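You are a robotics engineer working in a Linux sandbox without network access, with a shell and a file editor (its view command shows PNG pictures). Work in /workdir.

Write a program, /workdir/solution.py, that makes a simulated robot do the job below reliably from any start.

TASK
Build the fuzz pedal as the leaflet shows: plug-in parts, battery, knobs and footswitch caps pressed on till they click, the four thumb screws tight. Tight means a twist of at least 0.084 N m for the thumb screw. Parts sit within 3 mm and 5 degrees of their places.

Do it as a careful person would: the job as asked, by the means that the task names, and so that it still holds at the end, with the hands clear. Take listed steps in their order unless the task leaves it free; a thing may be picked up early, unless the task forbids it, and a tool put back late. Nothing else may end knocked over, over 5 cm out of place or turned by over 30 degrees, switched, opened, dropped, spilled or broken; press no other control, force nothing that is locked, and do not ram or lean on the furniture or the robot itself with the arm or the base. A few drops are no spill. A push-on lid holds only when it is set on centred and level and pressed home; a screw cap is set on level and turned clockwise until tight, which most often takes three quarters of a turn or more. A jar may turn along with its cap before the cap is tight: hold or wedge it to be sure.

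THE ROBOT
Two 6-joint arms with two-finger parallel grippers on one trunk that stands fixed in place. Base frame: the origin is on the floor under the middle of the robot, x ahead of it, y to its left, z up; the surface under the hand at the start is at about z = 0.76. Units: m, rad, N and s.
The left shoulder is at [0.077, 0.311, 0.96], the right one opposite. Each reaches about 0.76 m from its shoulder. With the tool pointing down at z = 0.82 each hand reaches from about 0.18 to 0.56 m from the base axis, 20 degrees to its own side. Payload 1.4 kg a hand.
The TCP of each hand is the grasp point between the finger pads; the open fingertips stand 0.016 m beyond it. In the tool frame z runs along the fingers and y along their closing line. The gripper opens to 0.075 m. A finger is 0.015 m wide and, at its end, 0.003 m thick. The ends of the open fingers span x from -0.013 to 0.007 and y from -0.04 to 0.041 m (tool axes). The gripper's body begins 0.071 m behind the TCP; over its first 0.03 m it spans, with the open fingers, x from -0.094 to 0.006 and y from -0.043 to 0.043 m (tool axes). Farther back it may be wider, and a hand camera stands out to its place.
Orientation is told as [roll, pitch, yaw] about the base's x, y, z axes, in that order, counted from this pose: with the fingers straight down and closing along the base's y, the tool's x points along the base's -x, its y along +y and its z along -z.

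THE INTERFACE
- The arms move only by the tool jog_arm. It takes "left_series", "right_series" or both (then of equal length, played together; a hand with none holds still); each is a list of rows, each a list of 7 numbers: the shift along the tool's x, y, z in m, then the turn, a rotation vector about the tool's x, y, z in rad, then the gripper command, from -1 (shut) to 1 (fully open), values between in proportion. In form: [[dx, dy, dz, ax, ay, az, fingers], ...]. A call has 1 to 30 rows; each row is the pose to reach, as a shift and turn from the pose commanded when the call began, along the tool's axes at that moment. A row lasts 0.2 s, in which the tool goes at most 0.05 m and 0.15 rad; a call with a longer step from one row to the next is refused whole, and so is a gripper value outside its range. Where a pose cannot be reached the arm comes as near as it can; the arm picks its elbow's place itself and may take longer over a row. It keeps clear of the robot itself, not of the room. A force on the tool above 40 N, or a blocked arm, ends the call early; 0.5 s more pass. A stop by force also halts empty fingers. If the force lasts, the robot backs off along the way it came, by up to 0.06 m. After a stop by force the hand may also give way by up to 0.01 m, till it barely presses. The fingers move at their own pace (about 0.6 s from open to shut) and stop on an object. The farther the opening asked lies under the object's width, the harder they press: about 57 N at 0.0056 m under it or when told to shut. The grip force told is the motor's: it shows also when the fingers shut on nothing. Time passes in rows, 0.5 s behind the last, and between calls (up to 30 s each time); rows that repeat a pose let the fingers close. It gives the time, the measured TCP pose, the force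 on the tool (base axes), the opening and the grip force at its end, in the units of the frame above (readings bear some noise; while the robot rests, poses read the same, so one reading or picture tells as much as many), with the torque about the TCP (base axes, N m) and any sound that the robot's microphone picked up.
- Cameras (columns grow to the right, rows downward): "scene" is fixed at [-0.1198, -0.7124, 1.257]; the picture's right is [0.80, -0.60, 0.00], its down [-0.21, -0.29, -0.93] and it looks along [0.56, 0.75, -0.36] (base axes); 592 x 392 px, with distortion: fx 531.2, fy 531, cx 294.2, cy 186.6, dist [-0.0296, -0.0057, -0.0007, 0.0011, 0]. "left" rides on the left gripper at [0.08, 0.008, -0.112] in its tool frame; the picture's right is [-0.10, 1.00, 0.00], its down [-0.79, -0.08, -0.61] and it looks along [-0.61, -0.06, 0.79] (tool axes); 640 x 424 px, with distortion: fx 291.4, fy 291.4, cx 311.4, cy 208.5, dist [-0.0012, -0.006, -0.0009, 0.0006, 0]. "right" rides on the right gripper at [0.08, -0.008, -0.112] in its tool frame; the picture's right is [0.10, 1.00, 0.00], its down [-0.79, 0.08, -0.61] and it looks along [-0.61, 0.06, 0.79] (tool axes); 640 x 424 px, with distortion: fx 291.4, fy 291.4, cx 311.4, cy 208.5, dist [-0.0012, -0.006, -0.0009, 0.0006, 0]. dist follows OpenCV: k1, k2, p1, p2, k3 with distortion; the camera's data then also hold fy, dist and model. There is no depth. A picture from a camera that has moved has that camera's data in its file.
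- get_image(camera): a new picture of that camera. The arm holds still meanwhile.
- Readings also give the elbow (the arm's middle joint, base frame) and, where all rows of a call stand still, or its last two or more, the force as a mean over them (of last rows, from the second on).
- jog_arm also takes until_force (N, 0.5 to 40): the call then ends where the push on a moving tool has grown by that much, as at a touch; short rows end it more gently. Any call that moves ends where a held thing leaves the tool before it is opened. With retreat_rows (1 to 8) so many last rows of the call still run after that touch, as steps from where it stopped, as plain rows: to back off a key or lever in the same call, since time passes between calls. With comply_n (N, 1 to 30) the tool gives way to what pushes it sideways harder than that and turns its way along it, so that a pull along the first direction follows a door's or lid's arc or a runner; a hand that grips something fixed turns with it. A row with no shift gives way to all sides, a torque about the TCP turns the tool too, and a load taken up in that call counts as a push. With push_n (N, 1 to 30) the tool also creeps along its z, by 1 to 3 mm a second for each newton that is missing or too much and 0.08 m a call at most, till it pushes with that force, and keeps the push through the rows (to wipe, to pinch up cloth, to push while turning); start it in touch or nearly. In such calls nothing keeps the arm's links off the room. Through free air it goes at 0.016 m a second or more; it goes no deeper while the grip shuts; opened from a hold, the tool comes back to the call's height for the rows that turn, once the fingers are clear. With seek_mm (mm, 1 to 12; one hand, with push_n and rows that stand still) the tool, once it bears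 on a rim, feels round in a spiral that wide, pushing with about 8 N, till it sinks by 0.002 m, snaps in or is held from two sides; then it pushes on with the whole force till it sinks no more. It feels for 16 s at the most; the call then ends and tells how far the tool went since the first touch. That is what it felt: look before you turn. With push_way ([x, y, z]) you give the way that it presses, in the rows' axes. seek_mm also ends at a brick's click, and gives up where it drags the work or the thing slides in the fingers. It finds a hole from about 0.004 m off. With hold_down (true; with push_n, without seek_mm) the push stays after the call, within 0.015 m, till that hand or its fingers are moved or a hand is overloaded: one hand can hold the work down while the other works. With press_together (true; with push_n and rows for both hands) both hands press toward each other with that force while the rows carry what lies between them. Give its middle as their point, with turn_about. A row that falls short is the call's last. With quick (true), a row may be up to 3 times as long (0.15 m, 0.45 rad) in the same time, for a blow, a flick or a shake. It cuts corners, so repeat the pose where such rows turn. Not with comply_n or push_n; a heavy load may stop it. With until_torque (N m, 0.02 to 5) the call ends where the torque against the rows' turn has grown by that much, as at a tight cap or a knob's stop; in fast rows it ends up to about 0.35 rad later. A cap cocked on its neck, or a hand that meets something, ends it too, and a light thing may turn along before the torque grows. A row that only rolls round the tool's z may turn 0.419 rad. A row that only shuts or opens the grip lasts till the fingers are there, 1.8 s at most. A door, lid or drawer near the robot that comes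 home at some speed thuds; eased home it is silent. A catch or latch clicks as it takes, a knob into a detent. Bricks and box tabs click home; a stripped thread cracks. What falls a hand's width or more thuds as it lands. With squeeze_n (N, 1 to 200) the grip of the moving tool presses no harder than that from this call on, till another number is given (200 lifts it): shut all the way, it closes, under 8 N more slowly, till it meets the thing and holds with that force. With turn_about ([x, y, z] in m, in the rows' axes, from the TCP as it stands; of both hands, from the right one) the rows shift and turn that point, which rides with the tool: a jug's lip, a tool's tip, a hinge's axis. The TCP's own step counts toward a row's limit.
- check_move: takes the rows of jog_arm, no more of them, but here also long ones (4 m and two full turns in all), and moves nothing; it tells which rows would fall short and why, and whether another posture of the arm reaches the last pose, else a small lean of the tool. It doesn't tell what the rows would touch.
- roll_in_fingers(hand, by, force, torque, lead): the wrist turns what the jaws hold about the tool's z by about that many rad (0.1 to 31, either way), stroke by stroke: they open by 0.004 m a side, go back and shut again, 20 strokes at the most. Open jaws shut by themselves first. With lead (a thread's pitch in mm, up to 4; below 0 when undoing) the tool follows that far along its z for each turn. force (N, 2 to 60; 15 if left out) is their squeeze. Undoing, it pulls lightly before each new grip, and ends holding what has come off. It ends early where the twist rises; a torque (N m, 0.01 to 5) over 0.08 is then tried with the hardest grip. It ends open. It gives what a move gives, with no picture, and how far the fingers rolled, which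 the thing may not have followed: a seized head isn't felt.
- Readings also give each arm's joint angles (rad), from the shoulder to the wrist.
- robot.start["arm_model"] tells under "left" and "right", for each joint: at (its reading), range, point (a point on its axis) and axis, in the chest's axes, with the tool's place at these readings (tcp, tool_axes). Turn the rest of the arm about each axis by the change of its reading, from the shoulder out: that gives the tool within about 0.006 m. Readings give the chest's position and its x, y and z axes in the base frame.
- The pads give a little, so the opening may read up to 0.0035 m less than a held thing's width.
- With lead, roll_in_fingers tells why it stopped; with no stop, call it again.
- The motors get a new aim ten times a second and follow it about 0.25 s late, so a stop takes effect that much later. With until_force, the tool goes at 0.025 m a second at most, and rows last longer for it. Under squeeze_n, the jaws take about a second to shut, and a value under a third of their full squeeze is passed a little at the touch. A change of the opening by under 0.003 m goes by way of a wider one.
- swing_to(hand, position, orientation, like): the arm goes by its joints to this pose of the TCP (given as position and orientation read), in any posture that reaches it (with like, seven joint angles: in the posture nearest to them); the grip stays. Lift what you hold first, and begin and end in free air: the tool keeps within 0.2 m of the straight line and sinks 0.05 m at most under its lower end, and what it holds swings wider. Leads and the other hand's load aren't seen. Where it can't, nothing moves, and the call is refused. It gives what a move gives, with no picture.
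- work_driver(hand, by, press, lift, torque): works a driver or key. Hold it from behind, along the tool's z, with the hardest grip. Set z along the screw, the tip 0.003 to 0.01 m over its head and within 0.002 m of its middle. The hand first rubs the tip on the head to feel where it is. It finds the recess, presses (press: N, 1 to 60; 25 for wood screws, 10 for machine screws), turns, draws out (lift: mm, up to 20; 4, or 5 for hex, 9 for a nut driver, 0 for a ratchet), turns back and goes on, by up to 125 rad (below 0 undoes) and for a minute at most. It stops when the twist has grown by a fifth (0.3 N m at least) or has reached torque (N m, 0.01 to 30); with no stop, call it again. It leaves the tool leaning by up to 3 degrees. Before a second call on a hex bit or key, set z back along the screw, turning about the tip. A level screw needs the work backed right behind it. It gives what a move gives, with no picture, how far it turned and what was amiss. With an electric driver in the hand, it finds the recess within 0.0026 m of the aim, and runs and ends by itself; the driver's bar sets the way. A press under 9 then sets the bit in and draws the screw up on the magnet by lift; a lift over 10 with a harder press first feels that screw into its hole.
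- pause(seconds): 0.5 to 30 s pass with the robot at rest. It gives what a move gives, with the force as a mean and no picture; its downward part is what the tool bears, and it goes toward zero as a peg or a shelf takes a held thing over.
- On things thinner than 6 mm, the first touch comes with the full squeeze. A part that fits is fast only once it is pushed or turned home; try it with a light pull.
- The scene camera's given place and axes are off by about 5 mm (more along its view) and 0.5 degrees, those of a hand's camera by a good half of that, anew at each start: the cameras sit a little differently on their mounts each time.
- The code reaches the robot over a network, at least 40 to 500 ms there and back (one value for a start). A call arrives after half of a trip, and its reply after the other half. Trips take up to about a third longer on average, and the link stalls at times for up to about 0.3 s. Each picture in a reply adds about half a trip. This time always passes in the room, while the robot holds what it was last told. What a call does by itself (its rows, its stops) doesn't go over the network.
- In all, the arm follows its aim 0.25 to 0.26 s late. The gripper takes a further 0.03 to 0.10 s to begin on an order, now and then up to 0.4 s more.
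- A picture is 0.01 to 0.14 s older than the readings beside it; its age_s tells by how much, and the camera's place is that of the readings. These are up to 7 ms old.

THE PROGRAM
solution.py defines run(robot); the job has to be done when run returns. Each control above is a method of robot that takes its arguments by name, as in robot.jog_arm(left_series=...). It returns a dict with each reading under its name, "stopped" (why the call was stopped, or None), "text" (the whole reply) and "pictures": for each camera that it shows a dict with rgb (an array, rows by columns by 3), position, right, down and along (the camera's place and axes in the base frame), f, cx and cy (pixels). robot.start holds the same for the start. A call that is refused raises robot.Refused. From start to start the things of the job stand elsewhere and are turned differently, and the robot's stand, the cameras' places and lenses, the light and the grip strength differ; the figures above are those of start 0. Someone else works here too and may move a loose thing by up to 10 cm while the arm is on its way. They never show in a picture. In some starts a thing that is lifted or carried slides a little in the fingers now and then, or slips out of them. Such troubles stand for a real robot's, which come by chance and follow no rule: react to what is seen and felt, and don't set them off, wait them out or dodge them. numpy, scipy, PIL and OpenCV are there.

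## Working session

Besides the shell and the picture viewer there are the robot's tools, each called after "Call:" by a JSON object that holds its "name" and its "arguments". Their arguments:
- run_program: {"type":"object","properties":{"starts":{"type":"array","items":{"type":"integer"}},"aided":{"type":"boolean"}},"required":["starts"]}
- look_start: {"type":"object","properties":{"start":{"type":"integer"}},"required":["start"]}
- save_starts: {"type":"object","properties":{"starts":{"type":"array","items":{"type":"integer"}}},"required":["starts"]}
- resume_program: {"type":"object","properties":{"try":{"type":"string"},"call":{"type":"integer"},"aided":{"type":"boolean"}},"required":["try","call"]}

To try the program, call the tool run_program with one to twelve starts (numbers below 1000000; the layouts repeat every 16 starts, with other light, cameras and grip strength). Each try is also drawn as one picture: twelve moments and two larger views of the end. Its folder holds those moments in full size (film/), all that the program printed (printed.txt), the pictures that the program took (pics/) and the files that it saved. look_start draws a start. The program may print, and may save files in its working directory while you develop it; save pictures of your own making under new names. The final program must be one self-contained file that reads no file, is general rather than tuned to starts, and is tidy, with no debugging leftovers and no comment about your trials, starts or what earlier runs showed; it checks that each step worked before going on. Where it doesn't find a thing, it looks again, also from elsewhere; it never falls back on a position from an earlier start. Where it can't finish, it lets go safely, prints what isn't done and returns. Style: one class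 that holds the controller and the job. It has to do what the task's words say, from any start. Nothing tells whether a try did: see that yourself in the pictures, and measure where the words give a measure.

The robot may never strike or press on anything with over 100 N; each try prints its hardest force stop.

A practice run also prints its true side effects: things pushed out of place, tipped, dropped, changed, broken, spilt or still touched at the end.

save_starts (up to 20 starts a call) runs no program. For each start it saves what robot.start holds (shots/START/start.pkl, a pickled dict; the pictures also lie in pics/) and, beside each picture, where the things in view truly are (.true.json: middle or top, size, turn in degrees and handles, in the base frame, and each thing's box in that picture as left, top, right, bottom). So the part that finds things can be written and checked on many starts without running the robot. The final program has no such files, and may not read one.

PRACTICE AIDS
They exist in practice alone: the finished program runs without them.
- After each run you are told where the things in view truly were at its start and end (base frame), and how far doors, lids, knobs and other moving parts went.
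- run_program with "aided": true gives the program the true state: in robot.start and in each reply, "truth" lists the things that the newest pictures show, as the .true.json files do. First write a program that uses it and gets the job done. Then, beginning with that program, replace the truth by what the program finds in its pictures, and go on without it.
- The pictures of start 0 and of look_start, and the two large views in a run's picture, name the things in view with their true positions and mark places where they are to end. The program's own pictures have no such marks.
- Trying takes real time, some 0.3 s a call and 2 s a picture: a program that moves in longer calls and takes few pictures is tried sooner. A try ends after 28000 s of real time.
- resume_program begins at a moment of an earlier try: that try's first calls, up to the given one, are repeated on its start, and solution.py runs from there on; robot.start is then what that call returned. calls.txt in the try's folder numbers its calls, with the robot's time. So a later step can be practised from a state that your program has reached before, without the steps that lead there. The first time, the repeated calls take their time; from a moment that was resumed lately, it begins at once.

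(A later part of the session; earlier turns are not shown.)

```bash
cd /workdir; cat src/g_handle.py
```

```text
    # ------------------------------------------------------------ planning

    def height_maps(self, left_out=None):
        """The heights of what stands on the table, widened and raised by each of the margins."""
        heights = np.full(MAP_SIZE, self.table.pose[2, 3], np.float32)
        solids = [apply(thing.pose, corners) for thing in self.others(left_out) if thing.parent.name != "hand"
                  for corners in thing.shape.corners]
        solids += [apply(hand.tray.pose, NEIGHBOURS * (1, np.sign(hand.arm.base[1]), 1)) for hand in self.hands
                   if hand.tray.pose is not None]
        for points in sorted(solids, key=lambda each: each[:, 2].max()):
            outline = cv2.convexHull(((points[:, 1::-1] - MAP_CORNER[::-1]) / MM * 8).astype(np.int32))
            cv2.fillConvexPoly(heights, outline, float(points[:, 2].max()), shift=3)
        discs = [np.hypot(*np.mgrid[-7:8, -7:8]) <= side for side, _ in MARGINS]
        return np.array([cv2.dilate(heights, disc.astype(np.uint8)) + below * MM for disc, (_, below) in zip(discs, MARGINS)])

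    def rate(self, hand, tools, openings, maps):
        """How well the arm can hold each of these poses of the tool; minus infinity where it cannot."""
        def gaps(poses, points, margins):
            x, y, z = np.moveaxis(poses[:, :3].astype(np.float32) @ np.c_[points, np.ones(len(points))].T.astype(np.float32), 1, 0)
            rows, columns = (np.clip((each - start) / MM + 0.5, 0, size - 1).astype(np.int32)
                             for each, start, size in zip((x, y), MAP_CORNER, MAP_SIZE))
            return [z - maps[margin, rows, columns] for margin in margins]

        room = joint_room(hand.arm, joints_for(hand.arm, tools))
        lean = np.arccos(np.clip(-tools[:, 2, 2], -1, 1)) / DEG
        scores = np.where(room > 0.07, np.minimum(room / 0.3, 1) - np.abs(tools[:, 2, 1]) * 3 - np.square(lean / 60), -np.inf)
        openings = np.broadcast_to(openings, scores.shape)
        for opening in np.unique(openings):
            solids = gripper_shape(round(opening / MM)).corners + [apply(hand.camera.local, hand.camera.shape.corners[0])]
            points = np.vstack([lattice(corners, spacing * MM) for corners, spacing in zip(solids, (12, 12, 4, 7, 4, 7, 12))])
            margins = np.digitize(-points[:, 2], (2 * MM, 50 * MM))
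            for share in (slice(None, None, 23), slice(None)):
                chosen = np.nonzero((openings == opening) & (scores > -np.inf))[0]
                for index in np.array_split(chosen, len(chosen) // 1500 + 1):
                    needed, wanted = gaps(tools[index], points[share], (margins[share], margins[share] + 1))
                    scores[index[(needed < 0).any(1)]] = -np.inf
                    if share.step is None:
                        scores[index] += sum(0.3 * (wanted[:, margins == each] > 0).all(1) for each in range(3))
        return scores

    def rate_places(self, hand, grips, chosen, places, maps, room, open_maps=None):
        """For each of a thing's places and each chosen grip, how well the hand holds it there, with that room to open."""
        tools = (np.array(places)[:, None] @ grips.poses[chosen]).reshape(-1, 4, 4)
        widths = np.tile(grips.widths[chosen], len(places))
        rates = self.rate(hand, tools, np.minimum(widths + room, WIDEST), maps if open_maps is None else open_maps)
        good = np.isfinite(rates)
        rates[good] = (rates[good] + self.rate(hand, shifted(tools[good], -UP * MM), widths[good] - MM, maps)) / 2
        scores = np.full((len(places), len(grips.widths)), -np.inf)
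        scores[:, chosen] = rates.reshape(len(places), -1)
        return scores

    def free_spot(self, hand, maps, radius):
        """A bare patch of the table within easy reach."""
        side = np.sign(hand.arm.base[1])
        spots = np.array(list(itertools.product(np.arange(0.3, 0.43, 0.01), side * np.arange(0.05, 0.4, 0.01))))
        bare = cv2.distanceTransform((maps[0] < self.table.pose[2, 3] + 2 * MM).astype(np.uint8), cv2.DIST_L2, 3) * MM
        room = bare[tuple(((spots - MAP_CORNER) / MM).astype(int).T)] - radius
        return spots[np.argmax(np.minimum(room, 0.07) * 3 - np.linalg.norm(spots - (0.37, side * 0.2), axis=1))]

    def plan(self, hand, thing, places, allowed=True):
        """A grip with which the thing can be taken to one of the places, or else to a rest on the way there."""
        grips, maps = grips_for(thing.name), self.height_maps(thing)
        taking = self.rate_places(hand, grips, slice(None), [thing.pose], maps, 9 * MM, self.height_maps())[0] + grips.firmness
        if not np.isfinite(taking).any():
            raise Setback(f"the {thing.name} lies where it cannot be gripped")
        scores = taking + self.rate_places(hand, grips, np.isfinite(taking) & allowed, places, maps, 5 * MM)
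        direct = np.isfinite(scores).any()
        if not direct:
            some = np.arange(len(taking)) % (len(places) // 4 + 1) == 0
            leaving = self.rate_places(hand, grips, some & allowed, places, maps, 5 * MM).max(0) + grips.firmness
            spot = self.free_spot(hand, maps, thing.shape.reach)
            turns = [about_z(yaw * DEG) for yaw in range(0, 360, 15)]
            turns += [] if thing.name in DECKS else [each for each in resting_turns(thing.name) if abs(each[2, 2]) < 0.5]
            places = [frame((*spot, self.table.pose[2, 3] - (thing.shape.skin @ each[2]).min()), each) for each in turns]
            onward = (leaving + self.rate_places(hand, grips, np.isfinite(leaving), places, maps, 9 * MM)).max(1)
            onward = np.maximum(onward, [place[2, 2] - 10 for place in places])
            scores = taking + self.rate_places(hand, grips, np.isfinite(taking), places, maps, 5 * MM) + onward[:, None]
        if not np.isfinite(scores).any():
            raise Setback(f"no grip takes the {thing.name} where it is to go")
        place, index = np.unravel_index(scores.argmax(), scores.shape)
        return Record(tool=grips.poses[index], width=grips.widths[index], contact=grips.contacts[index],
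                      direct=direct, choice=place, place=places[place])

    def viewpoints(self, hand, thing, count, pose=None):
        """Poses of the tool from which its camera sees the thing well, each from another side."""
        pose = thing.pose if pose is None else pose
        point = apply(pose, thing.shape.middle)
        bearings, leans, distances, dips = np.reshape(np.meshgrid(
            np.arange(-90, 91, 15) * DEG, np.arange(0, 41, 8) * DEG, np.arange(0.13, 0.25, 0.015) + thing.shape.reach / 2, (0, 0.35)), (4, -1))
        rotations = leaning(np.arctan2(*(point - hand.arm.base)[1::-1]) + 0 * leans, leans) @ about_z(-bearings)
        sights = (rotations @ about_y(dips) @ SIGHT_LINE)
        eyes = point - sights * distances[:, None]
        tools = frame(eyes - rotations @ hand.mount[:3, 3], rotations)
        usable = np.isfinite(self.rate(hand, shifted(tools, -12 * MM * UP), WIDEST, self.height_maps()))
        tools, eyes, sights, worth = tools[usable], eyes[usable], sights[usable], 1 / distances[usable]
        points = apply(pose, thing.shape.skin[::len(thing.shape.skin) // 20 + 1])
        for other in self.others(thing):
            back = inverse(other.pose)
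            if np.linalg.norm(apply(other.pose, other.shape.middle) - point) < other.shape.reach + 0.06:
                worth *= [1.02 - hidden_by(other.shape, apply(back, points), eye).mean() for eye in apply(back, eyes)]
        chosen = []
        for _ in range(min(count, len(tools))):
            chosen.append(np.argmax(worth * (0.4 - sights[:, 2])))
            worth *= ramp(np.linalg.norm(sights - sights[chosen[-1]], axis=1), 0, 0.9)
        return sorted(tools[chosen], key=lambda tool: np.linalg.norm(step_between(hand.pose, tool)[3:]))

    # ------------------------------------------------------------ handling

    def inspect(self, hand, thing):
        """Looks at a small loose thing from close by and works out afresh how it rests; tells whether it is there."""
        point = apply(thing.pose, thing.shape.middle)
        views = self.tour(hand, self.viewpoints(hand, thing, 3))
        fits = self.candidates(thing, views, point[:2], [0.006 + thing.shape.reach / 2] * 2, [thing.pose])
        if not fits or fits[0].merit < LEAST_MERIT or fits[0].tinted < LEAST_TINTED:
            return False
        self.put(thing, self.table, fits[0].pose, fits[0].doubt + doubt(5, 0.3, 0, 20))
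        self.take_in(views[-1], thing, fits[0])
        return thing.name != "knob" or tilt_of(thing.pose) > 60 * DEG or self.read_pointer(thing, views)

    def tour(self, hand, tools, *things):
        """Takes a picture from each of these poses of the tool."""
        views = []
        for tool in tools:
            self.travel(hand, tool, WIDEST)
            self.look(hand, *things)
            views.append(self.views[-1])
        return views

    def grip(self, hand, thing, grip):
        """Closes the fingers on the thing."""
        opening = min(grip.width + 9 * MM, WIDEST)
        tool = thing.pose @ grip.tool
        rise = apply(thing.pose, grip.contact)[2] + 16 * MM - apply(tool, (0, 0, FINGER_END * MM))[2]
        self.travel(hand, shifted(tool, UP * rise), opening)
        if not self.look(hand, thing) and thing.name in DECKS:
            raise Setback(f"the {thing.name} is not where it was")
        self.settle(hand, shifted(thing.pose @ grip.tool, UP * rise), np.r_[[MM] * 2, 3 * MM, [2 * DEG] * 3])
        self.glide(hand, shifted(thing.pose @ grip.tool, UP * MM), pace=0.004)
        self.settle(hand, thing.pose @ grip.tool, np.r_[[0.6 * MM] * 3, [1.5 * DEG] * 3], apply(inverse(grip.tool), grip.contact))
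        self.jog(hand, [hand.command], 0.0)
        if not -4 * MM < hand.width - grip.width < 0.5 * MM:
            raise Setback(f"the fingers did not close on the {thing.name}")
        local = inverse(hand.pose) @ thing.pose
        closing, contact = local[:3, :3] @ grip.tool[:3, 1], apply(local, grip.contact)
        if not HANDLES[thing.name][0][2]:
            closing = unit(np.array([0, 1, 0]) - local[1, 2] * local[:3, 2])
        local = frame(contact * [1, 0, 1], turn(np.cross(closing, (0, 1, 0))) @ local[:3, :3]) @ frame(-grip.contact)
        self.put(thing, hand, hand.pose @ local, np.diag(np.square([0.5 * MM, 0.3 * MM, 0.5 * MM, DEG, 2.5 * DEG, DEG])), grip.contact)
        hand.held, hand.held_width = thing, hand.width

    def let_go(self, hand, base):
        """Opens the fingers a little and lifts them clear; the thing now rides on the base."""
        thing = hand.held
        self.relax(hand)
        self.attach(thing, base)
        self.loosen(thing, doubt(0.7, 1, 2, 2))
        hand.held = None
        self.relax(hand, min(hand.width + 7 * MM, WIDEST))
        self.glide(hand, shifted(hand.pose, UP * 0.02), pace=0.005)

    def lift(self, hand, height=0.03):
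        self.glide(hand, shifted(hand.pose, UP * height), pace=0.005, learning=0)
        self.check_hold(hand)

    def check_hold(self, hand):
        """Looks how the thing sits in the fingers now."""
        if hand.width < hand.held_width - 2.5 * MM:
            raise Setback(f"the {hand.held.name} has slipped out of the fingers")
        self.look(hand)
        if hand.held.name in DECKS:
            self.loosen(hand.held, doubt(0.2, 0.6, 1, 0.5))
            self.measure(self.views[-1], hand.held)

    def set_down(self, hand, place):
        """Leaves the held thing at this place on the table."""
        thing = hand.held
        self.travel(hand, shifted(place, UP * 8 * MM) @ inverse(thing.local))
        self.check_hold(hand)
        self.glide(hand, shifted(place, -UP * 2 * MM) @ inverse(thing.local), pace=0.002, learning=0)
        self.let_go(hand, self.table)

    # ------------------------------------------------------------ fitting

    @staticmethod
    def miss(seat, thing):
        return step_between(seat.base.pose @ seat.place, thing.pose)

    @staticmethod
    def hold_over(hand, seat, rise, offset=(0, 0)):
        """The tool's pose that has the held thing that high over its seat."""
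        return shifted(seat.base.pose @ seat.place, (*offset, rise)) @ inverse(hand.held.local)

    def line_up(self, hand, seat, rise, offset=(0, 0)):
        """Brings the held thing to that height over its seat, as exactly as the arm can."""
        goal = self.hold_over(hand, seat, rise, offset)
        tolerance = np.r_[0.35 * MM, 0.35 * MM, 0.7 * MM, 1.2 * DEG, 1.2 * DEG, seat.play * DEG]
        if np.linalg.norm(step_between(hand.pose, goal)[:3]) > 2.5 * MM:
            self.glide(hand, goal, pace=0.004)
        self.settle(hand, goal, tolerance, hand.held.local[:3, 3])

    def aim(self, hand, seat):
        """Looks at the held part and at what it goes into."""
        self.check_hold(hand)
        landmark = seat.base if self.pedal is self.enclosure else self.pedal
        if not self.views[-1].fits.get(id(landmark), Record(taken=False)).taken:
            raise Setback(f"the {landmark.name} is not where it was")

    def enter(self, hand, seat):
        """Lowers the held part into its seat and presses it there; where it meets the rim, it tries again close by."""
        thing, self.clicked = hand.held, False
        self.travel(hand, self.hold_over(hand, seat, seat.depth + 12 * MM))
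        self.aim(hand, seat)
        self.line_up(hand, seat, seat.depth + 4 * MM)
        for offset in PECKS[:seat.tries]:
            self.aim(hand, seat)
            stuck = self.miss(seat, thing)[2] < seat.depth - MM
            if not stuck:
                self.line_up(hand, seat, seat.depth + 1.8 * MM, offset)
            self.glide(hand, self.hold_over(hand, seat, seat.depth - 4 * MM, offset), pace=0.001, learning=0)
            if self.miss(seat, thing)[2] > seat.depth - seat.bite:
                self.press(hand, thing.pose[:3, 3], seat.nudges)
            if not self.clicked and (stuck or self.miss(seat, thing)[2] < seat.depth - seat.bite):
                if not seat.forces:
                    return
                self.glide(hand, shifted(hand.pose, -UP * (self.miss(seat, thing)[2] + 2 * MM)), pace=0.002, learning=0)
                self.press(hand, thing.pose[:3, 3], seat.forces)
            if self.clicked or stuck:
                return
            self.glide(hand, shifted(hand.pose, UP * 4 * MM), pace=0.002, learning=0)
        raise Setback(f"the {thing.name} does not go in")

    def press(self, hand, point, forces):
        """Presses down on the point with each of the forces in turn, till there is a click, and eases off."""
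        for force in forces:
            if self.clicked or self.push(hand, point, -np.outer([force - 2, force, force], UP))["stopped"]:
                break
        self.push(hand, point, -np.outer([8, 8, 1, 1] if self.clicked else [1, 1], UP))

    def press_home(self, hand, seat):
        """Presses with the shut fingertips on a part that is in its seat but has not clicked."""
        thing = seat.thing
        top = apply(thing.pose, (0, 0, thing.shape.high[2]))
        yaws, leans = np.reshape(np.meshgrid(np.arange(0, 360, 15) * DEG, np.arange(0, 21, 5) * DEG), (2, -1))
        tools = frame(top, leaning(yaws, leans)) @ frame(-FINGERTIPS)
        tool = tools[self.rate(hand, shifted(tools, -2 * MM * UP), 0.0, self.height_maps(thing)).argmax()]
        self.travel(hand, shifted(tool, UP * 8 * MM), 0.0)
        self.look(hand)
        tool = shifted(tool, apply(thing.pose, (0, 0, thing.shape.high[2])) - top)
        self.settle(hand, shifted(tool, UP * 3 * MM), np.r_[[0.6 * MM] * 2, MM, [3 * DEG] * 3], FINGERTIPS)
        self.glide(hand, shifted(tool, -UP * 2 * MM), pace=0.002, learning=0)
        self.press(hand, apply(hand.pose, FINGERTIPS), [*seat.forces, 34])
        self.glide(hand, shifted(hand.pose, UP * 0.02), pace=0.005)
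        return self.clicked
```

```bash
cd /workdir; cat src/h_job.py; cat dev/x9.py dev/x10.py
```

```text
    # ------------------------------------------------------------ searching

    def find_plate(self, hand):
        """Finds the board or the panel, on its tray or else on the table."""
        plate, side = hand.plate, np.sign(hand.arm.base[1])
        spots = [(0.58, 0.2 * side), (0.56, 0.12 * side), (0.56, 0.28 * side), (0.4, 0.2 * side), (0.4, 0.04 * side)]
        if plate.pose is not None:
            spots.insert(0, plate.pose[:2, 3].copy())
        for x, y in spots:
            views = self.tour(hand, [self.raised(hand, frame((max(x - 0.13, 0.3), y, 0.955), TOOL_DOWN))])
            if self.find_outline(plate, views, (x, y), (0.1, 0.1), np.arange(0, 360, 7.5) * DEG):
                return
        raise Setback(f"the {plate.name} is not to be seen")

    def find_pedal(self, hand, near):
        """Finds the enclosure, or the panel once that covers it, somewhere about this point of the table."""
        for bearing in (0, 30, -30):
            views = self.tour(hand, [self.viewpoint(hand, np.array([*near, TABLE_HEIGHT + 0.01]), bearing * DEG, 0.22)])
            if self.find_outline(self.pedal, views, near, (0.11, 0.11), np.arange(-32, 33, 4) * DEG):
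                self.tour(hand, self.viewpoints(hand, self.pedal, 2), self.pedal)
                return
        raise Setback("the enclosure is not to be seen")

    def sees(self, hand, thing):
        """Whether one of the large things is about where it was."""
        return any(self.measure(self.tour(hand, [tool])[0], thing) for tool in self.viewpoints(hand, thing, 2))

    def survey(self, hand):
        """Finds the hand's tray and the parts on it."""
        plate, tray = hand.plate, hand.tray
        self.find_plate(hand)
        middle = np.r_[plate.pose[:2, 3] - (0.05, 0), TABLE_HEIGHT + DECKS[tray.name]]
        views = self.tour(hand, [self.viewpoint(hand, middle + (x, y, 0), bearing * DEG, distance) for x, y, bearing, distance in TRAY_VIEWS])
        if not self.find_outline(tray, views, middle[:2], (0.05, 0.05), np.arange(-12, 13, 2) * DEG):
            raise Setback(f"the {tray.name} is not to be seen")
        rest = DECKS[plate.name] - plate.local[2, 3]
        if abs(rest) < 6 * MM:
            self.absorb(plate, self.table, shifted(plate.local, UP * rest), np.diag([0, 0, 2 / MM ** 2, 0, 0, 0]))
        for thing in hand.parts:
            for fit in self.candidates(thing, views, tray.pose[:2, 3], (0.115, 0.105))[:1]:
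                self.put(thing, self.table, fit.pose, fit.doubt + doubt(1, 1, 0, 0))

    def search(self, hand, thing, middle):
        """Looks for a small part about this point; the likeliest finds get a close look."""
        point = np.r_[middle, self.ground(np.array([middle]))[0] + 8 * MM]
        views = self.tour(hand, [self.viewpoint(hand, point, bearing * DEG, 0.19) for bearing in (-40, 0, 40)])
        fits = self.candidates(thing, views, middle, (0.075, 0.075))
        for attempt in range(2):
            if fits and fits[0].merit > LEAST_MERIT / 2:
                self.put(thing, self.table, fits[0].pose, fits[0].doubt + doubt(1, 1, 0, 0))
                if self.inspect(hand, thing):
                    return True
                fits = [fit for fit in fits if np.linalg.norm(fit.pose[:3, 3] - fits[0].pose[:3, 3]) > 0.015]
        thing.pose = None
        return False

    def locate(self, hand, thing):
        """Makes sure where a loose thing is, searching for it ever further afield if it is not where it was."""
        if thing is hand.plate:
            if not self.sees(hand, thing):
                self.find_plate(hand)
                self.tour(hand, self.viewpoints(hand, thing, 2), thing)
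            return
        if thing.pose is not None and self.inspect(hand, thing):
            return
        side, tray = np.sign(hand.arm.base[1]), hand.tray.pose[:2, 3]
        last = tray if thing.pose is None else thing.pose[:2, 3].copy()
        areas = [tray + (x, y) for x in (-0.05, 0.05) for y in (-0.05, 0.05)]
        areas += [np.array((x, y * side)) for x in (0.3, 0.42) for y in (-0.1, 0.02, 0.14, 0.26, 0.38)]
        areas += [np.array((x, y * side)) for x in (0.52, 0.6) for y in (0.0, 0.36)]
        for middle in [last] + sorted(areas, key=lambda area: np.linalg.norm(area - last)):
            if self.search(hand, thing, middle):
                return
        raise Setback(f"a {thing.name} is not to be found")

    # ------------------------------------------------------------ the job

    def fetch_enclosure(self, hand):
        """Slides the enclosure to where the hand can work in it from straight above."""
        box = self.enclosure
        goal = frame((*BENCHES[hand.side], self.table.pose[2, 3] + DECKS["enclosure"]))
        for attempt in range(4):
            self.find_pedal(hand, (0.56, -0.02) if box.pose is None else box.pose[:2, 3].copy())
            if np.linalg.norm(box.pose[:2, 3] - goal[:2, 3]) < 0.02 and abs(yaw_of(box.pose)) < 12 * DEG:
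                return
            goal[2, 3] = box.pose[2, 3]
            self.grip(hand, box, self.plan(hand, box, [goal]))
            for place in [frame((0.385, *box.pose[1:3, 3]))] * int(box.pose[0, 3] > 0.42) + [goal]:
                self.glide(hand, place @ inverse(box.local), pace=0.008, learning=0)
            self.glide(hand, shifted(goal, (goal - box.pose)[:3, 3] * (0.8, 0.8, 0)) @ inverse(box.local), pace=0.005, learning=0)
            self.let_go(hand, self.table)
        raise Setback("the enclosure does not slide into reach")

    def take(self, hand, seat):
        """Picks the part up so that it can go into the seat; it is set down and gripped anew where one grip will not do."""
        thing, tools = seat.thing, grips_for(seat.name).poses
        allowed = (thing.name != "screw") | (tools[:, 2, 2] < -0.9999) & (np.linalg.norm(tools[:, :2, 3], axis=1) < 0.1 * MM)
        for attempt in range(4):
            grip = self.plan(hand, thing, [seat.base.pose @ place for place in seat.places], allowed)
            self.grip(hand, thing, grip)
            self.lift(hand)
            if grip.direct:
                seat.place = seat.places[grip.choice]
                return
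            self.set_down(hand, grip.place)
            self.locate(hand, thing)
        raise Setback(f"the {thing.name} does not come to lie well")

    def sits(self, hand, seat, height):
        """Looks whether the part is in its seat, at most that high over it."""
        self.loosen(seat.thing, doubt(0.5, 1, 1, 1))
        seen = [self.measure(view, seat.thing) for view in self.tour(hand, self.viewpoints(hand, seat.thing, 2))]
        miss = self.miss(seat, seat.thing)
        return any(seen) and np.linalg.norm(miss[:2]) < 2.2 * MM and -2 * MM < miss[2] < height and np.linalg.norm(miss[3:5]) < 9 * DEG

    def lay(self, hand, seat):
        """Lays the board or the panel into the enclosure."""
        self.enter(hand, seat)
        self.glide(hand, self.hold_over(hand, seat, -2 * MM), pace=0.002, learning=0)
        self.let_go(hand, seat.base)
        if not self.sits(hand, seat, 1.5 * MM):
            raise Setback(f"the {seat.name} does not lie flat in its place")

    def plug(self, hand, seat):
        """Presses a part into its seat till it clicks."""
        self.enter(hand, seat)
        self.let_go(hand, seat.base)
        if not (self.clicked or self.press_home(hand, seat) or self.sits(hand, seat, seat.depth) and self.press_home(hand, seat)):
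            raise Setback(f"the {seat.name} does not click")
        self.put(seat.thing, seat.base, seat.base.pose @ seat.place, doubt(0.3, 0.3, 0.5, 1))

    def screw(self, hand, seat):
        """Sets a thumb screw into its hole and turns it tight."""
        raise Setback("no screws yet")

    def recover(self, hand):
        """Frees the hand after a setback: what it still holds is set down on the table."""
        thing = hand.held
        if thing is not None and thing is not self.enclosure and hand.width > hand.held_width - 2.5 * MM:
            self.glide(hand, shifted(hand.pose, UP * 0.02), pace=0.005, learning=0)
            spot = self.free_spot(hand, self.height_maps(), thing.shape.reach)
            turned = np.arctan2(*(spot - hand.arm.base[:2])[::-1]) - np.arctan2(*(thing.pose[:3, 3] - hand.arm.base)[1::-1])
            rotation = about_z(turned) @ thing.pose[:3, :3]
            self.set_down(hand, frame((*spot, self.table.pose[2, 3] - (thing.shape.skin @ rotation[2]).min()), rotation))
            return
        if thing is not None:
            drop = self.ground(thing.pose[None, :3, 3], thing)[0] - apply(thing.pose, thing.shape.skin)[:, 2].min()
            self.put(thing, self.table, shifted(thing.pose, UP * drop), doubt(4, 3, 2, 5))
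        hand.held = None
        self.relax(hand, min(hand.width + 7 * MM, WIDEST))
        self.glide(hand, shifted(hand.pose, UP * 0.02), pace=0.005)

    def check_pedal(self, hand, seat):
        """After a setback: makes sure where the pedal stands, and that the board has not come up."""
        if not self.sees(hand, self.pedal):
            self.find_pedal(hand, self.pedal.pose[:2, 3].copy())
        if np.linalg.norm(self.pedal.pose[:2, 3] - BENCHES[hand.side]) > 0.04 and self.pedal is self.enclosure:
            self.fetch_enclosure(hand)
        if seat.base is self.left.plate and self.pedal is self.enclosure:
            self.loosen(seat.base, doubt(1, 2.5, 1.5, 0.5))
            if not self.sits(hand, self.board_seat, 1.5 * MM):
                seat.base.fitted = False
                self.install(hand, self.board_seat)

    def install(self, hand, seat):
        """Fits one part, starting over after each setback."""
        spare = [thing for thing in [hand.plate, *hand.parts] if thing.name == seat.name and not thing.fitted]
        seat.thing = min(spare, key=lambda thing: np.inf if thing.pose is None else thing.pose[0, 3])
        for attempt in range(ATTEMPTS):
            try:
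                if attempt:
                    self.recover(hand)
                    self.check_pedal(hand, seat)
                self.locate(hand, seat.thing)
                self.take(hand, seat)
                seat.way(hand, seat)
                seat.thing.fitted = True
                return
            except Setback as setback:
                print(f"Setback: {setback}.")
                reason = setback
        raise reason

    def seats(self, name, base, spots, yaws, depth, play):
        """Where parts go: spots in the base and the depth from the first touch in mm, turns and their play in degrees."""
        way, nudges, forces, bite, tries = (
            (self.lay, (3,), (), 2.6, 12) if name in DECKS else (self.screw, (4,), (), 1.2, 12) if name == "screw"
            else (self.plug, (7, 10, 13, 16), (7, 10, 13, 16, 20, 24, 28), 2.6, 6))
        return [Record(name=name, base=base, places=[frame(np.array(spot) * MM, about_z(yaw * DEG)) for yaw in yaws],
                       depth=depth * MM, play=play, way=way, nudges=nudges, forces=forces, bite=bite * MM, tries=tries, thing=None)
                for spot in spots]

    def prepare(self):
        box, board, panel, around = self.enclosure, self.left.plate, self.right.plate, range(0, 360, 15)
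        self.board_seat, = self.seats("board", box, [(19, 0, 12.2)], [0], 7.8, 0.4)
        self.inner = ([self.board_seat]
                      + self.seats("capacitor", board, [(0.7, -31, 0), (0.7, 31, 0)], around, 5.4, 6)
                      + self.seats("chip", board, [(-22.3, 0, 0)], [0, 180], 5.4, 1.2)
                      + self.seats("relay", board, [(0.7, 0, 0)], [0, 180], 5.4, 1.2)
                      + self.seats("transistor", board, [(-22.3, -31, 0), (-22.3, 31, 0)], around, 5.4, 6)
                      + self.seats("battery", box, [(-36.5, 0, 5)], [0], 5, 0.8))
        self.outer = (self.seats("panel", box, [(0, 0, 37)], [0], 16.9, 0.3)
                      + self.seats("screw", panel, [(x, y, -9.6) for x, y in ((-51, -64.5), (51, 64.5), (51, -64.5), (-51, 64.5))], around, 9.6, 6)
                      + self.seats("knob", board, [(22.6, y, 26.8) for y in (36, 0, -36)], [0], 12.9, 1.2)
                      + self.seats("cap", panel, [(-29.8, y, 9) for y in (42.1, -42.1)], around, 7.4, 6))

    def cover(self):
        """From now on the panel is what shows where the pedal is."""
        self.pedal = self.right.plate
        self.attach(self.pedal, self.table)
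        self.attach(self.enclosure, self.pedal)
from tr import *
START=int(os.getcwd().split('start')[-1].split('_')[0]) if 'start' in os.getcwd() else 0
def go(b,seats,h,out):
    for i,s in enumerate(seats):
        if s.thing is not None and s.thing.fitted: continue
        say(b,'=====',s.name,i,f'cpu {time.process_time():.0f}'); n=N(b)
        try: b.install(h,s); out.append(f'{s.name[:4]} {N(b)-n}')
        except Setback as e:
            say(b,'GIVE UP',e); out.append(f'{s.name} FAILED')
            if s.name in DECKS: raise
            b.recover(h); s.thing.fitted=True
        if s.name=='panel': b.cover()
        checkpoint(b,s.name)
def roll(b,h,seat,**k):
    r=b.robot.roll_in_fingers(hand=h.side,**k); b.note(r); h.adrift=True
    say(b,'ROLL',k,mi(b,seat,h.held),v3(h.force),round(h.width*1000,1),'J6',round(h.joints[5],2),'t',r['clock'],'|',extra_text(r),'|',{k:v for k,v in r.items() if not k.startswith(('left','right','chest','text','pict','clock'))}); return r
def screw(b,h,seat):
    k=sum(t.fitted for t in b.known('screw'))
    if k%2==0: b.enter(h,seat)
    else:
        S.seat=seat; S.detail=True
        b.travel(h,b.hold_over(h,seat,seat.depth+12*MM)); b.aim(h,seat); b.line_up(h,seat,seat.depth+4*MM); b.aim(h,seat); b.line_up(h,seat,seat.depth+1.8*MM)
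        b.glide(h,b.hold_over(h,seat,seat.depth-2*MM),pace=0.001,learning=0)
        r=b.jog(h,[h.command]*3,push_n=6,seek_mm=3); say(b,'SEEK',mi(b,seat,h.held),v3(h.force))
    b.press(h,h.held.pose[:3,3],(5,))
    b.look(h); snap(b,'scr',[h.held,seat.base],3)
    for by in (6,20,20,20):
        r=roll(b,h,seat,by=by,force=15,torque=0.13,lead=0.7)
        b.look(h); snap(b,'scr',[h.held,seat.base],3)
        if re.search('tight|twist r|torque r',r['text']) and by>6: break
    b.let_go(h,seat.base); b.sits(h,seat,2*MM)
P.screw=screw
prog.ATTEMPTS=2
def run(robot):
    b=PedalBuilder(Logged(robot)); out=[]
    try:
        b.prepare(); b.survey(b.left); b.fetch_enclosure(b.left); checkpoint(b,'prepared')
        if START in (0,3,9,10): go(b,b.inner,b.left,out)
        else:
            go(b,b.inner[:1],b.left,out); b.survey(b.right); b.fetch_enclosure(b.right); checkpoint(b,'right'); go(b,b.outer,b.right,out)
    except Setback as e: say(b,'SETBACK',e); out.append(str(e)); checkpoint(b,'setback')
    print(*out,sep=', ')
from tr import *
def wind(b,h,centre,a,z,opening=None,**k):
    yaws=np.linspace(a,z,int(abs(z-a)/0.135)+2)[1:]
    return b.follow(h,[b.reading_at(h,p) for p in frame(centre,leaning(yaws,0*yaws))],opening,learning=0,**k)
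def tyaw(h): return yaw_of(h.pose@frame(rotation=TOOL_DOWN))
def state(b,h,tag,c,r):
    cmd=joints_for(h.arm,h.command)
    say(b,tag,'off',v3((h.pose[:3,3]-c)*1000),'tilt',round(np.arccos(-h.pose[2,2])/DEG,1),'lag',v3((cmd-h.joints)*1000),'F',v3(h.force),'T',np.round(r['right_ft_torque'],2),'w',round(h.width*1000,1),r['right_gripper_force'],r.get('heard') or '',r['stopped'] or '')
def screw(b,h,seat,forces):
    t=h.held; b.enter(h,seat); S.detail=False
    b.press(h,t.pose[:3,3],(4,))
    az=h.joints[0]
    c=h.pose[:3,3].copy()
    r=wind(b,h,c-UP*MM,tyaw(h),az-1.3); state(b,h,'first',c,r)
    b.attach(t,seat.base); h.held=None; b.loosen(t,doubt(1,2,2,2))
    b.relax(h,0.024)
    for i,f in enumerate(forces):
        hole=(seat.base.pose@seat.place)[:3,3]; c=np.r_[hole[:2],hole[2]+(9.6+2.5+FINGER_END)*MM]
        r=wind(b,h,c,tyaw(h),az+1.3,0.024); state(b,h,' back',c,r)
        before=seat.base.pose.copy()
        b.loosen(seat.base,doubt(1.5,0.1,0.1,3)); b.loosen(t,doubt(0.1,0.6,0.5,0)); b.look(h,seat.base,t); v=b.views[-1]
        s=step_between(before,seat.base.pose)
        say(b,i,'SEE',fs(v,seat.base),fs(v,t),mi(b,seat,t),'pedal moved',v3(s[:3]*1000),round(s[5]/DEG,1)); snap(b,'scr',[t],4,30)
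        hole=(seat.base.pose@seat.place)[:3,3]; c=np.r_[hole[:2],hole[2]+(9.6+2.5+FINGER_END)*MM]
        b.settle(h,frame(c,leaning(az+1.3,0)),np.r_[0.8*MM,0.8*MM,MM,1.5*DEG,1.5*DEG,10*DEG])
        r=b.jog(h,[h.command]*5,0.0,squeeze_n=f); state(b,h,' shut',c,r)
        r=wind(b,h,c,tyaw(h),az-1.3 if f<20 else az+0.7); state(b,h,f' turn {f}',c,r)
        b.jog(h,[h.command]*3,0.024,squeeze_n=200)
    b.glide(h,shifted(h.pose,UP*0.02),pace=0.005); b.loosen(seat.base,doubt(1.5,0.1,0.1,3)); b.sits(h,seat,2*MM)
def run(robot):
    b=resume(robot,'019_start2',227); h=b.right
    for hand in b.hands: hand.adrift=True
    b.note(robot.start); b.check_pedal(h,b.outer[1])
    seat=b.outer[1]; seat.way=lambda h,s:screw(b,h,s,[12]*22+[20,20,30,30,45,45,60,60])
    prog.ATTEMPTS=1
    b.install(h,seat)
```

```bash
cd /workdir; cat dev/tr.py dev/runner.py dev/rp.py dev/vis.py dev/ed.py; ls runs | tail -30
```

```text
"""tracing wrappers (dev only)"""
from runner import *
import re
P=PedalBuilder
def N(b): return getattr(b.robot,'n',0)
LOG=[None]
def say(b,*a):
    if LOG[0] is None: LOG[0]=open('log.txt','w') if isinstance(b.robot,Logged) else sys.stdout
    print(f'{N(b):4d}',*a,file=LOG[0],flush=True)
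def checkpoint(b,label=''):
    if isinstance(b.robot,Logged): freeze(b,f'ck{b.robot.n}.pkl'); say(b,'CK',label)
prog.print=lambda *a: (print(*a,file=LOG[0] or sys.stdout,flush=True))
def v3(x): return '['+' '.join(f'{c:.1f}' for c in x)+']'
def mi(b,seat,t):
    if getattr(seat,'place',None) is None or t is None or t.pose is None: return ''
    e=b.miss(seat,t); return v3(e[:3]*1000)+v3(e[3:]/DEG)
def fs(v,t):
    f=v.fits.get(id(t)); return f'{t.name} s{f.support:.2f} n{f.count} u{getattr(f,"surprise",0):.1f}' if f else t.name+' unseen'
def snap(b,tag,things,scale=2.5,pad=40):
    if isinstance(b.robot,Logged):
        try: cv2.imwrite(f'p{N(b):04d}{tag}.jpg',overlay(b,b.views[-1],things,scale=scale,box='auto',pad=pad))
        except Exception as e: print('snap',e)
def wrapm(name,after=None,before=None):
    f=getattr(P,name,None)
    if f is None: return
    def g(b,*a,**k):
        n=N(b)
        if before: before(b,*a,**k)
        r=f(b,*a,**k)
        if after: after(b,r,n,*a,**k)
        return r
    setattr(P,name,g)
S=Record(seat=None,detail=False,fits=None)
def a_cand(b,r,n,t,views,*a): S.fits=r; say(b,'cand',t.name,' | '.join(f'{f.merit:.0f} s{f.support:.2f} c{f.tinted:.2f} {v3(f.pose[:3,3]*1000)} t{tilt_of(f.pose)/DEG:.0f}' for f in r[:1]),[round(f.merit) for f in r[1:4]])
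wrapm('candidates',a_cand)
def a_plan(b,g,n,h,t,*a,**k):
    T=t.pose@g.tool; P2=g.place@g.tool; say(b,'plan',t.name,'direct' if g.direct else 'REST '+ps(g.place),'contact',v3(g.contact*1000),'w',round(g.width*1000,1),'lean',round(np.arccos(-T[2,2])/DEG),round(np.arccos(-P2[2,2])/DEG))
wrapm('plan',a_plan)
def a_grip(b,r,n,h,t,g): say(b,'gripped',round(h.width*1000,1),'pre:',fs(b.views[-1],t),'calls',N(b)-n)
wrapm('grip',a_grip)
def a_lift(b,r,n,h,*a): say(b,'lifted',round(h.width*1000,1),fs(b.views[-1],h.held),v3(h.held.local[:3,3]*1000)); snap(b,'lift',[h.held],3)
wrapm('lift',a_lift)
def a_aim(b,r,n,h,seat): v=b.views[-1]; say(b,' aim',fs(v,seat.base),fs(v,h.held),mi(b,seat,h.held)); snap(b,'aim',[h.held,seat.base],2)
wrapm('aim',a_aim)
wrapm('line_up',lambda b,r,n,h,seat,rise,*a:say(b,' lined',N(b)-n,mi(b,seat,h.held)))
def b_enter(b,h,seat): S.seat=seat; S.detail=True
wrapm('enter',lambda b,r,n,h,seat:say(b,'ENTERED',seat.name),b_enter)
def sound(r): return ' '.join(l for l in r['text'].split('\n') if not re.match(r'(clock|(left|right)(_| joints)|chest|truth)',l))[:200]
def a_glide(b,r,n,h,*a,**k):
    if S.detail and h.held is not None and k.get('learning')==0 and a[0][2,3]<h.pose[2,3]+0.002: say(b,'  down',mi(b,S.seat,h.held),v3(h.force))
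wrapm('glide',a_glide)
wrapm('push',lambda b,r,n,h,p,f:say(b,'  push',round(np.linalg.norm(f[-1])),mi(b,S.seat,h.held) if h.held else v3(h.pose[:3,3]*1000),v3(h.force)))
def a_jog(b,r,n,h,*a,**k):
    if sound(r) or r['stopped']: say(b,'  !!',r['stopped'],sound(r))
wrapm('jog',a_jog)
def b_let(b,*a): S.detail=False
wrapm('let_go',None,b_let)
def a_tour(b,r,n,h,tools,*ts):
    for t in ts:
        if r: say(b,'tour',' ; '.join(fs(v,t) for v in r),mi(b,S.seat,t) if S.seat is not None and S.seat.thing is t else ps(t.pose)); snap(b,'tour',[t],3)
wrapm('tour',a_tour)
wrapm('sits',lambda b,r,n,h,seat,hh:(say(b,'sits',r,mi(b,seat,seat.thing),' ; '.join(fs(v,seat.thing) for v in b.views[-2:])),snap(b,'sits',[seat.thing],2)))
wrapm('read_pointer',lambda b,r,n,t,*a:say(b,'pointer',r,round(yaw_of(t.pose)/DEG,1)))
wrapm('find_outline',lambda b,r,n,t,*a:say(b,'outline',t.name,r,ps(t.pose) if r else ''))
wrapm('press_home',lambda b,r,n,*a:say(b,'PRESS_HOME',r))
wrapm('inspect',lambda b,r,n,h,t:snap(b,'insp',[t] if r else [],3) if r else say(b,'NOT THERE'))
"""dev harness: logs every call, saves overlays, checkpoints; solution.py = few lines that call main(robot, experiment)."""
import sys,os,pickle,time,traceback,shutil
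os.environ.setdefault('OMP_NUM_THREADS','1'); os.environ.setdefault('OPENBLAS_NUM_THREADS','1')
sys.path.insert(0,'/workdir/dev')
from vis import *
cv2.setNumThreads(1)
class Logged:
    def __init__(s,robot,n0=0):
        s._r=robot; s.start=robot.start; s.Refused=robot.Refused; s.n=n0; s.f=open('calls.pkl','wb'); s.last=robot.start; s.truth={}
        pickle.dump(('start',{},pack(robot.start)),s.f); s.f.flush()
    def __getattr__(s,name):
        fn=getattr(s._r,name)
        def call(**kw):
            try: r=fn(**kw)
            except s.Refused as e:
                pickle.dump((name,kw,str(e)),s.f); s.f.flush(); s.n+=1; raise
            s.n+=1; pickle.dump((name,kw,pack(r)),s.f); s.f.flush()
            if 'clock' in r: s.last=r
            return r
        return call
def pack(r):
    r=dict(r); r['pictures']={k:{**p,'rgb':cv2.imencode('.png',p['rgb'],[cv2.IMWRITE_PNG_COMPRESSION,1])[1]} for k,p in (r.get('pictures') or {}).items()}; return r
def unpack(r):
    if isinstance(r,str): return r
    r=dict(r); r['pictures']={k:{**p,'rgb':cv2.imdecode(p['rgb'],1)} for k,p in r['pictures'].items()}; return r
def read_calls(d):
    out=[]
    with open(d+'/calls.pkl','rb') as f:
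        while True:
            try: out.append(pickle.load(f))
            except (EOFError,pickle.UnpicklingError): return out
class Done(BaseException): pass
class Replay:
    class Refused(Exception): pass
    def __init__(s,d):
        s.calls=read_calls(d); s.start=unpack(s.calls[0][2]); s.n=0; s.last=s.start
    def __getattr__(s,name):
        def call(**kw):
            s.n+=1
            if s.n>=len(s.calls): raise Done('end of log')
            nm,k,r=s.calls[s.n]
            if nm!=name: raise Done(f'diverged at {s.n}: {name} instead of {nm}')
            if isinstance(r,str): raise s.Refused(r)
            r=unpack(r)
            if 'clock' in r: s.last=r
            return r
        return call
def extra_text(r):
    import re
    keep=[l for l in r['text'].split('\n') if not re.match(r'(clock|(left|right)_(position|orientation|ft_|width|gripper_f|joint|elbow)|chest|(left|right) joints allow|truth)',l)]
    return ' | '.join(keep)[:600]
def survey(b,h,hook=None):
    if not hasattr(b,'T'): b.T={n:b.add(n) for n in DECKS}
    T=b.T; s=1 if h is b.left else -1; n,n2=('board','parts tray') if s>0 else ('panel','panel tray')
    b.travel(h,frame((0.45,0.2*s,0.955),TOOL_DOWN)); b.look(h); first=b.views[-1]
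    ok=b.find_outline(T[n],first,(0.58,0.2*s),(0.1,0.1),np.arange(0,360,7.5)*DEG)
    mid=T[n].pose[:3,3]-((0.055,0,0.012) if s>0 else (0.042,0,0.015))
    for (x,y),bear,dist in (((-0.03,0),0,0.22),((-0.05,0.045),-30,0.17),((0.04,0.045),-25,0.17),((0.05,0),0,0.18),((0.04,-0.045),35,0.17),((-0.05,-0.045),40,0.17),((-0.06,0),0,0.17)):
        b.travel(h,b.viewpoint(h,mid+(x,y,0),bear*DEG,dist)); b.look(h)
    ok2=b.find_outline(T[n2],first,mid[:2],(0.05,0.05),np.arange(-12,13,3)*DEG)
    if hook: hook(b,h)
    b.travel(h,b.viewpoint(h,np.array([0.57,-0.02,0.77]),0,0.22)); b.look(h)
    if T['enclosure'].pose is None: ok3=b.find_outline(T['enclosure'],b.views[-1],(0.55,-0.02),(0.1,0.08),np.arange(-12,13,4)*DEG)
    else: ok3=b.measure(b.views[-1],T['enclosure']) or print('no lock')
    b.travel(h,b.viewpoint(h,T['enclosure'].pose[:3,3]+(0,0,0.01),40*s*DEG,0.18)); b.look(h)
    if not(ok and ok2 and ok3): print('SURVEY',h.side,ok,ok2,ok3)
def freeze(b,path):
    r=b.robot; b.robot=None; keep={}
    for v in b.views: v.fields={0:v.fields[0]}; v.tints={}
    pickle.dump(b,open(path,'wb')); b.robot=r; b.__dict__.update(keep)
def checkpoint(b,label=''):
    if isinstance(b.robot,Logged): freeze(b,f'ck{b.robot.n}.pkl'); print('CK',b.robot.n,label)
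def thaw(path,robot=None):
    b=pickle.load(open(path,'rb')); b.shapes=make_shapes()
    for t in b.things: t.shape=b.shapes[t.name]
    b.robot=robot; return b
def resume(robot,run,n):
    import glob
    return thaw(glob.glob(f'/workdir/runs/{run}*/ck{n}.pkl')[0],Logged(robot,n))
def rerun(exp,run,n0,run0,spy=None):
    """replays a resumed run with the same code"""
    import glob
    r=Replay(glob.glob(f'/workdir/runs/{run}*')[0]); b=thaw(glob.glob(f'/workdir/runs/{run0}*/ck{n0}.pkl')[0],r)
    if spy: spy(b)
    try: exp(b)
    except Done as e: print(e)
    return b
"""replays a logged run from a checkpoint and stops at the n-th call"""
from runner import *
def upto(run,ck,stop,action):
    r=Replay(f'/workdir/runs/{run}'); r.n=ck; r.calls=r.calls[:stop+1]; b=thaw(f'/workdir/runs/{run}/ck{ck}.pkl',r)
    try: action(b)
    except Done as e: pass
    return b
import sys,pickle,time
sys.path.insert(0,'/workdir/dev')
import build
if 'prog' not in sys.modules: build.load()
from prog import *
import prog
np.set_printoptions(linewidth=200,suppress=True,precision=2)
def overlay(b,v,things=None,scale=2,box=None,gam=0.8,extra=(),pad=12):
    things=b.others() if things is None else things
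    ms=[seen_marks(v,t.shape,t.pose,b.blockers(v,t,t.pose[:3,3])) for t in things if t.pose is not None]
    ms+=[seen_marks(v,s,p,[]) for s,p in extra]
    if isinstance(box,str):
        px=np.vstack([m.pixels for m in ms]); box=np.r_[np.maximum(px.min(0)-pad,0),np.minimum(px.max(0)+pad,v.size)].astype(int) if len(px) else None
    if box is None: box=(0,0,*v.size)
    ms.append(seen_marks(v,v.gripper,v.pose@v.tool,[]))
    x0,y0,x1,y1=[int(max(0,c)) for c in box]
    im=(255*(np.clip(v.rgb[y0:y1,x0:x1,::-1],0,255)/255)**gam).astype(np.uint8); im=cv2.resize(im,None,fx=scale,fy=scale,interpolation=cv2.INTER_CUBIC)
    for m in ms:
      for p,n in zip(m.pixels,m.normals):
        c=(p-(x0,y0)+0.5)*scale-0.5; t=n[::-1]*[1,-1]*(1.5 if scale>1.5 else 0.5)
        cv2.line(im,tuple(((c-t)*16).astype(int)),tuple(((c+t)*16).astype(int)),(0,255,255),1,cv2.LINE_AA,4)
    return im[::-1,::-1].copy()
def tile(ims,cols,out='/workdir/v/a.png'):
    rows=[]
    for i in range(0,len(ims),cols):
        r=ims[i:i+cols];H=max(x.shape[0] for x in r); rows.append(np.hstack([np.pad(x,((0,H-x.shape[0]),(0,2),(0,0))) for x in r]))
    W=max(r.shape[1] for r in rows); cv2.imwrite(out,np.vstack([np.pad(r,((0,2),(0,W-r.shape[1]),(0,0))) for r in rows]))
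def ps(T): return f'{T[:3,3]*1000} yaw {yaw_of(T)/DEG:.1f} tilt {tilt_of(T)/DEG:.1f}'
def scatter(x,y,c=None,title='',size=(380,300)):
    im=np.full((size[1],size[0],3),255,np.uint8); x=np.array(x,float);y=np.array(y,float); c=np.zeros(len(x)) if c is None else np.array(c,float)
    X=(x-x.min())/(np.ptp(x)+1e-9)*(size[0]-20)+10; Y=size[1]-12-(y-y.min())/(np.ptp(y)+1e-9)*(size[1]-36); cc=(c-c.min())/(np.ptp(c)+1e-9)
    if y.min()<0<y.max(): y0=int(size[1]-12+y.min()/np.ptp(y)*(size[1]-36)); cv2.line(im,(0,y0),(size[0],y0),(200,200,200))
    for a,b_,k in zip(X,Y,cc): cv2.circle(im,(int(a),int(b_)),2,(255*(1-k),0,255*k),-1)
    cv2.putText(im,f'{title} x {x.min():.3g}..{x.max():.3g} y {y.min():.3g}..{y.max():.3g}',(2,12),0,0.42,(0,0,0),1,cv2.LINE_AA); return im
def sub(p,*pairs):
    p=p if '/' in p else '/workdir/src/'+p+'.py'; s=open(p).read()
    for a,b in zip(pairs[::2],pairs[1::2]):
        assert s.count(a)==1,(s.count(a),a); s=s.replace(a,b)
    open(p,'w').write(s)
def cut(p,start,end,new):
    p=p if '/' in p else '/workdir/src/'+p+'.py'; s=open(p).read()
    assert s.count(start)==1,(s.count(start),start); i=s.index(start); j=s.index(end,i+1) if end else len(s)
    open(p,'w').write(s[:i]+new+s[j:])
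009_start14
009_start15
009_start8
009_start9
010_start1
011_start1
012_start1
013_start1
014_start1
015_start1
015_start2
016_start1
017_start1
017_start2
017_start4
018_start0
018_start1
018_start2
018_start3
018_start4
018_start5
019_start0
019_start10
019_start2
019_start3
019_start5
019_start7
019_start9
020_start2
021_start0
```

```bash
cd /workdir; for d in runs/019_start*; do echo $d $(stat -c %y $d/calls.pkl | cut -c12-19) $(grep -c . $d/log.txt) "$(grep ===== $d/log.txt | tail -1)" $(du -sh $d | cut -f1); done; grep ===== runs/019_start0/log.txt; grep ===== runs/019_start2/log.txt; ls -la --time-style=full-iso runs/019_start2 | head -12; df -h /workdir | tail -1; free -m
```

```text
runs/019_start0 20:53:34 167  408 ===== battery 7 cpu 73 455M
runs/019_start10 21:08:01 274  736 ===== battery 7 cpu 180 545M
runs/019_start2 21:10:51 271  594 ===== cap 9 cpu 90 660M
runs/019_start3 20:59:57 173  508 ===== battery 7 cpu 100 477M
runs/019_start5 21:15:46 294  611 ===== cap 9 cpu 91 667M
runs/019_start7 20:39:07 62   47 ===== board 0 cpu 29 161M
runs/019_start9 20:51:19 221  334 ===== battery 7 cpu 76 451M
  50 ===== board 0 cpu 31
  89 ===== capacitor 1 cpu 33
 131 ===== capacitor 2 cpu 37
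 165 ===== chip 3 cpu 41
 253 ===== relay 4 cpu 50
 297 ===== transistor 5 cpu 53
 336 ===== transistor 6 cpu 58
 408 ===== battery 7 cpu 73
  48 ===== board 0 cpu 30
 146 ===== panel 0 cpu 52
 227 ===== screw 1 cpu 57
 284 ===== screw 2 cpu 61
 336 ===== screw 3 cpu 66
 390 ===== screw 4 cpu 71
 438 ===== knob 5 cpu 76
 471 ===== knob 6 cpu 79
 521 ===== knob 7 cpu 82
 559 ===== cap 8 cpu 85
 594 ===== cap 9 cpu 90
total 623016
drwxr-xr-x  4 agent agent     4096 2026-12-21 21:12:08.282176665 +0000 .
drwxr-xr-x 55 agent agent     4096 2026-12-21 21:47:25.258302504 +0000 ..
-rw-r--r--  1 agent agent 53194847 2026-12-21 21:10:51.792525299 +0000 calls.pkl
-rw-r--r--  1 agent agent    13296 1970-01-01 00:00:00.000000000 +0000 calls.txt
-rw-r--r--  1 agent agent 44429695 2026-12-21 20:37:25.474052857 +0000 ck103.pkl
-rw-r--r--  1 agent agent 44374981 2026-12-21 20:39:49.242061403 +0000 ck146.pkl
-rw-r--r--  1 agent agent 44441765 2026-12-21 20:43:11.034073398 +0000 ck227.pkl
-rw-r--r--  1 agent agent 44403183 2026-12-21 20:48:38.294092851 +0000 ck284.pkl
-rw-r--r--  1 agent agent 44373655 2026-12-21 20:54:20.434113189 +0000 ck336.pkl
-rw-r--r--  1 agent agent 44370948 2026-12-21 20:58:14.570127107 +0000 ck390.pkl
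-rw-r--r--  1 agent agent 44464356 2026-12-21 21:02:59.186144025 +0000 ck438.pkl
/dev/vda        252G   13G   69G  16% /
               total        used        free      shared  buff/cache   available
Mem:            3991         270        3813          13          63        3721
Swap:              0           0           0
```

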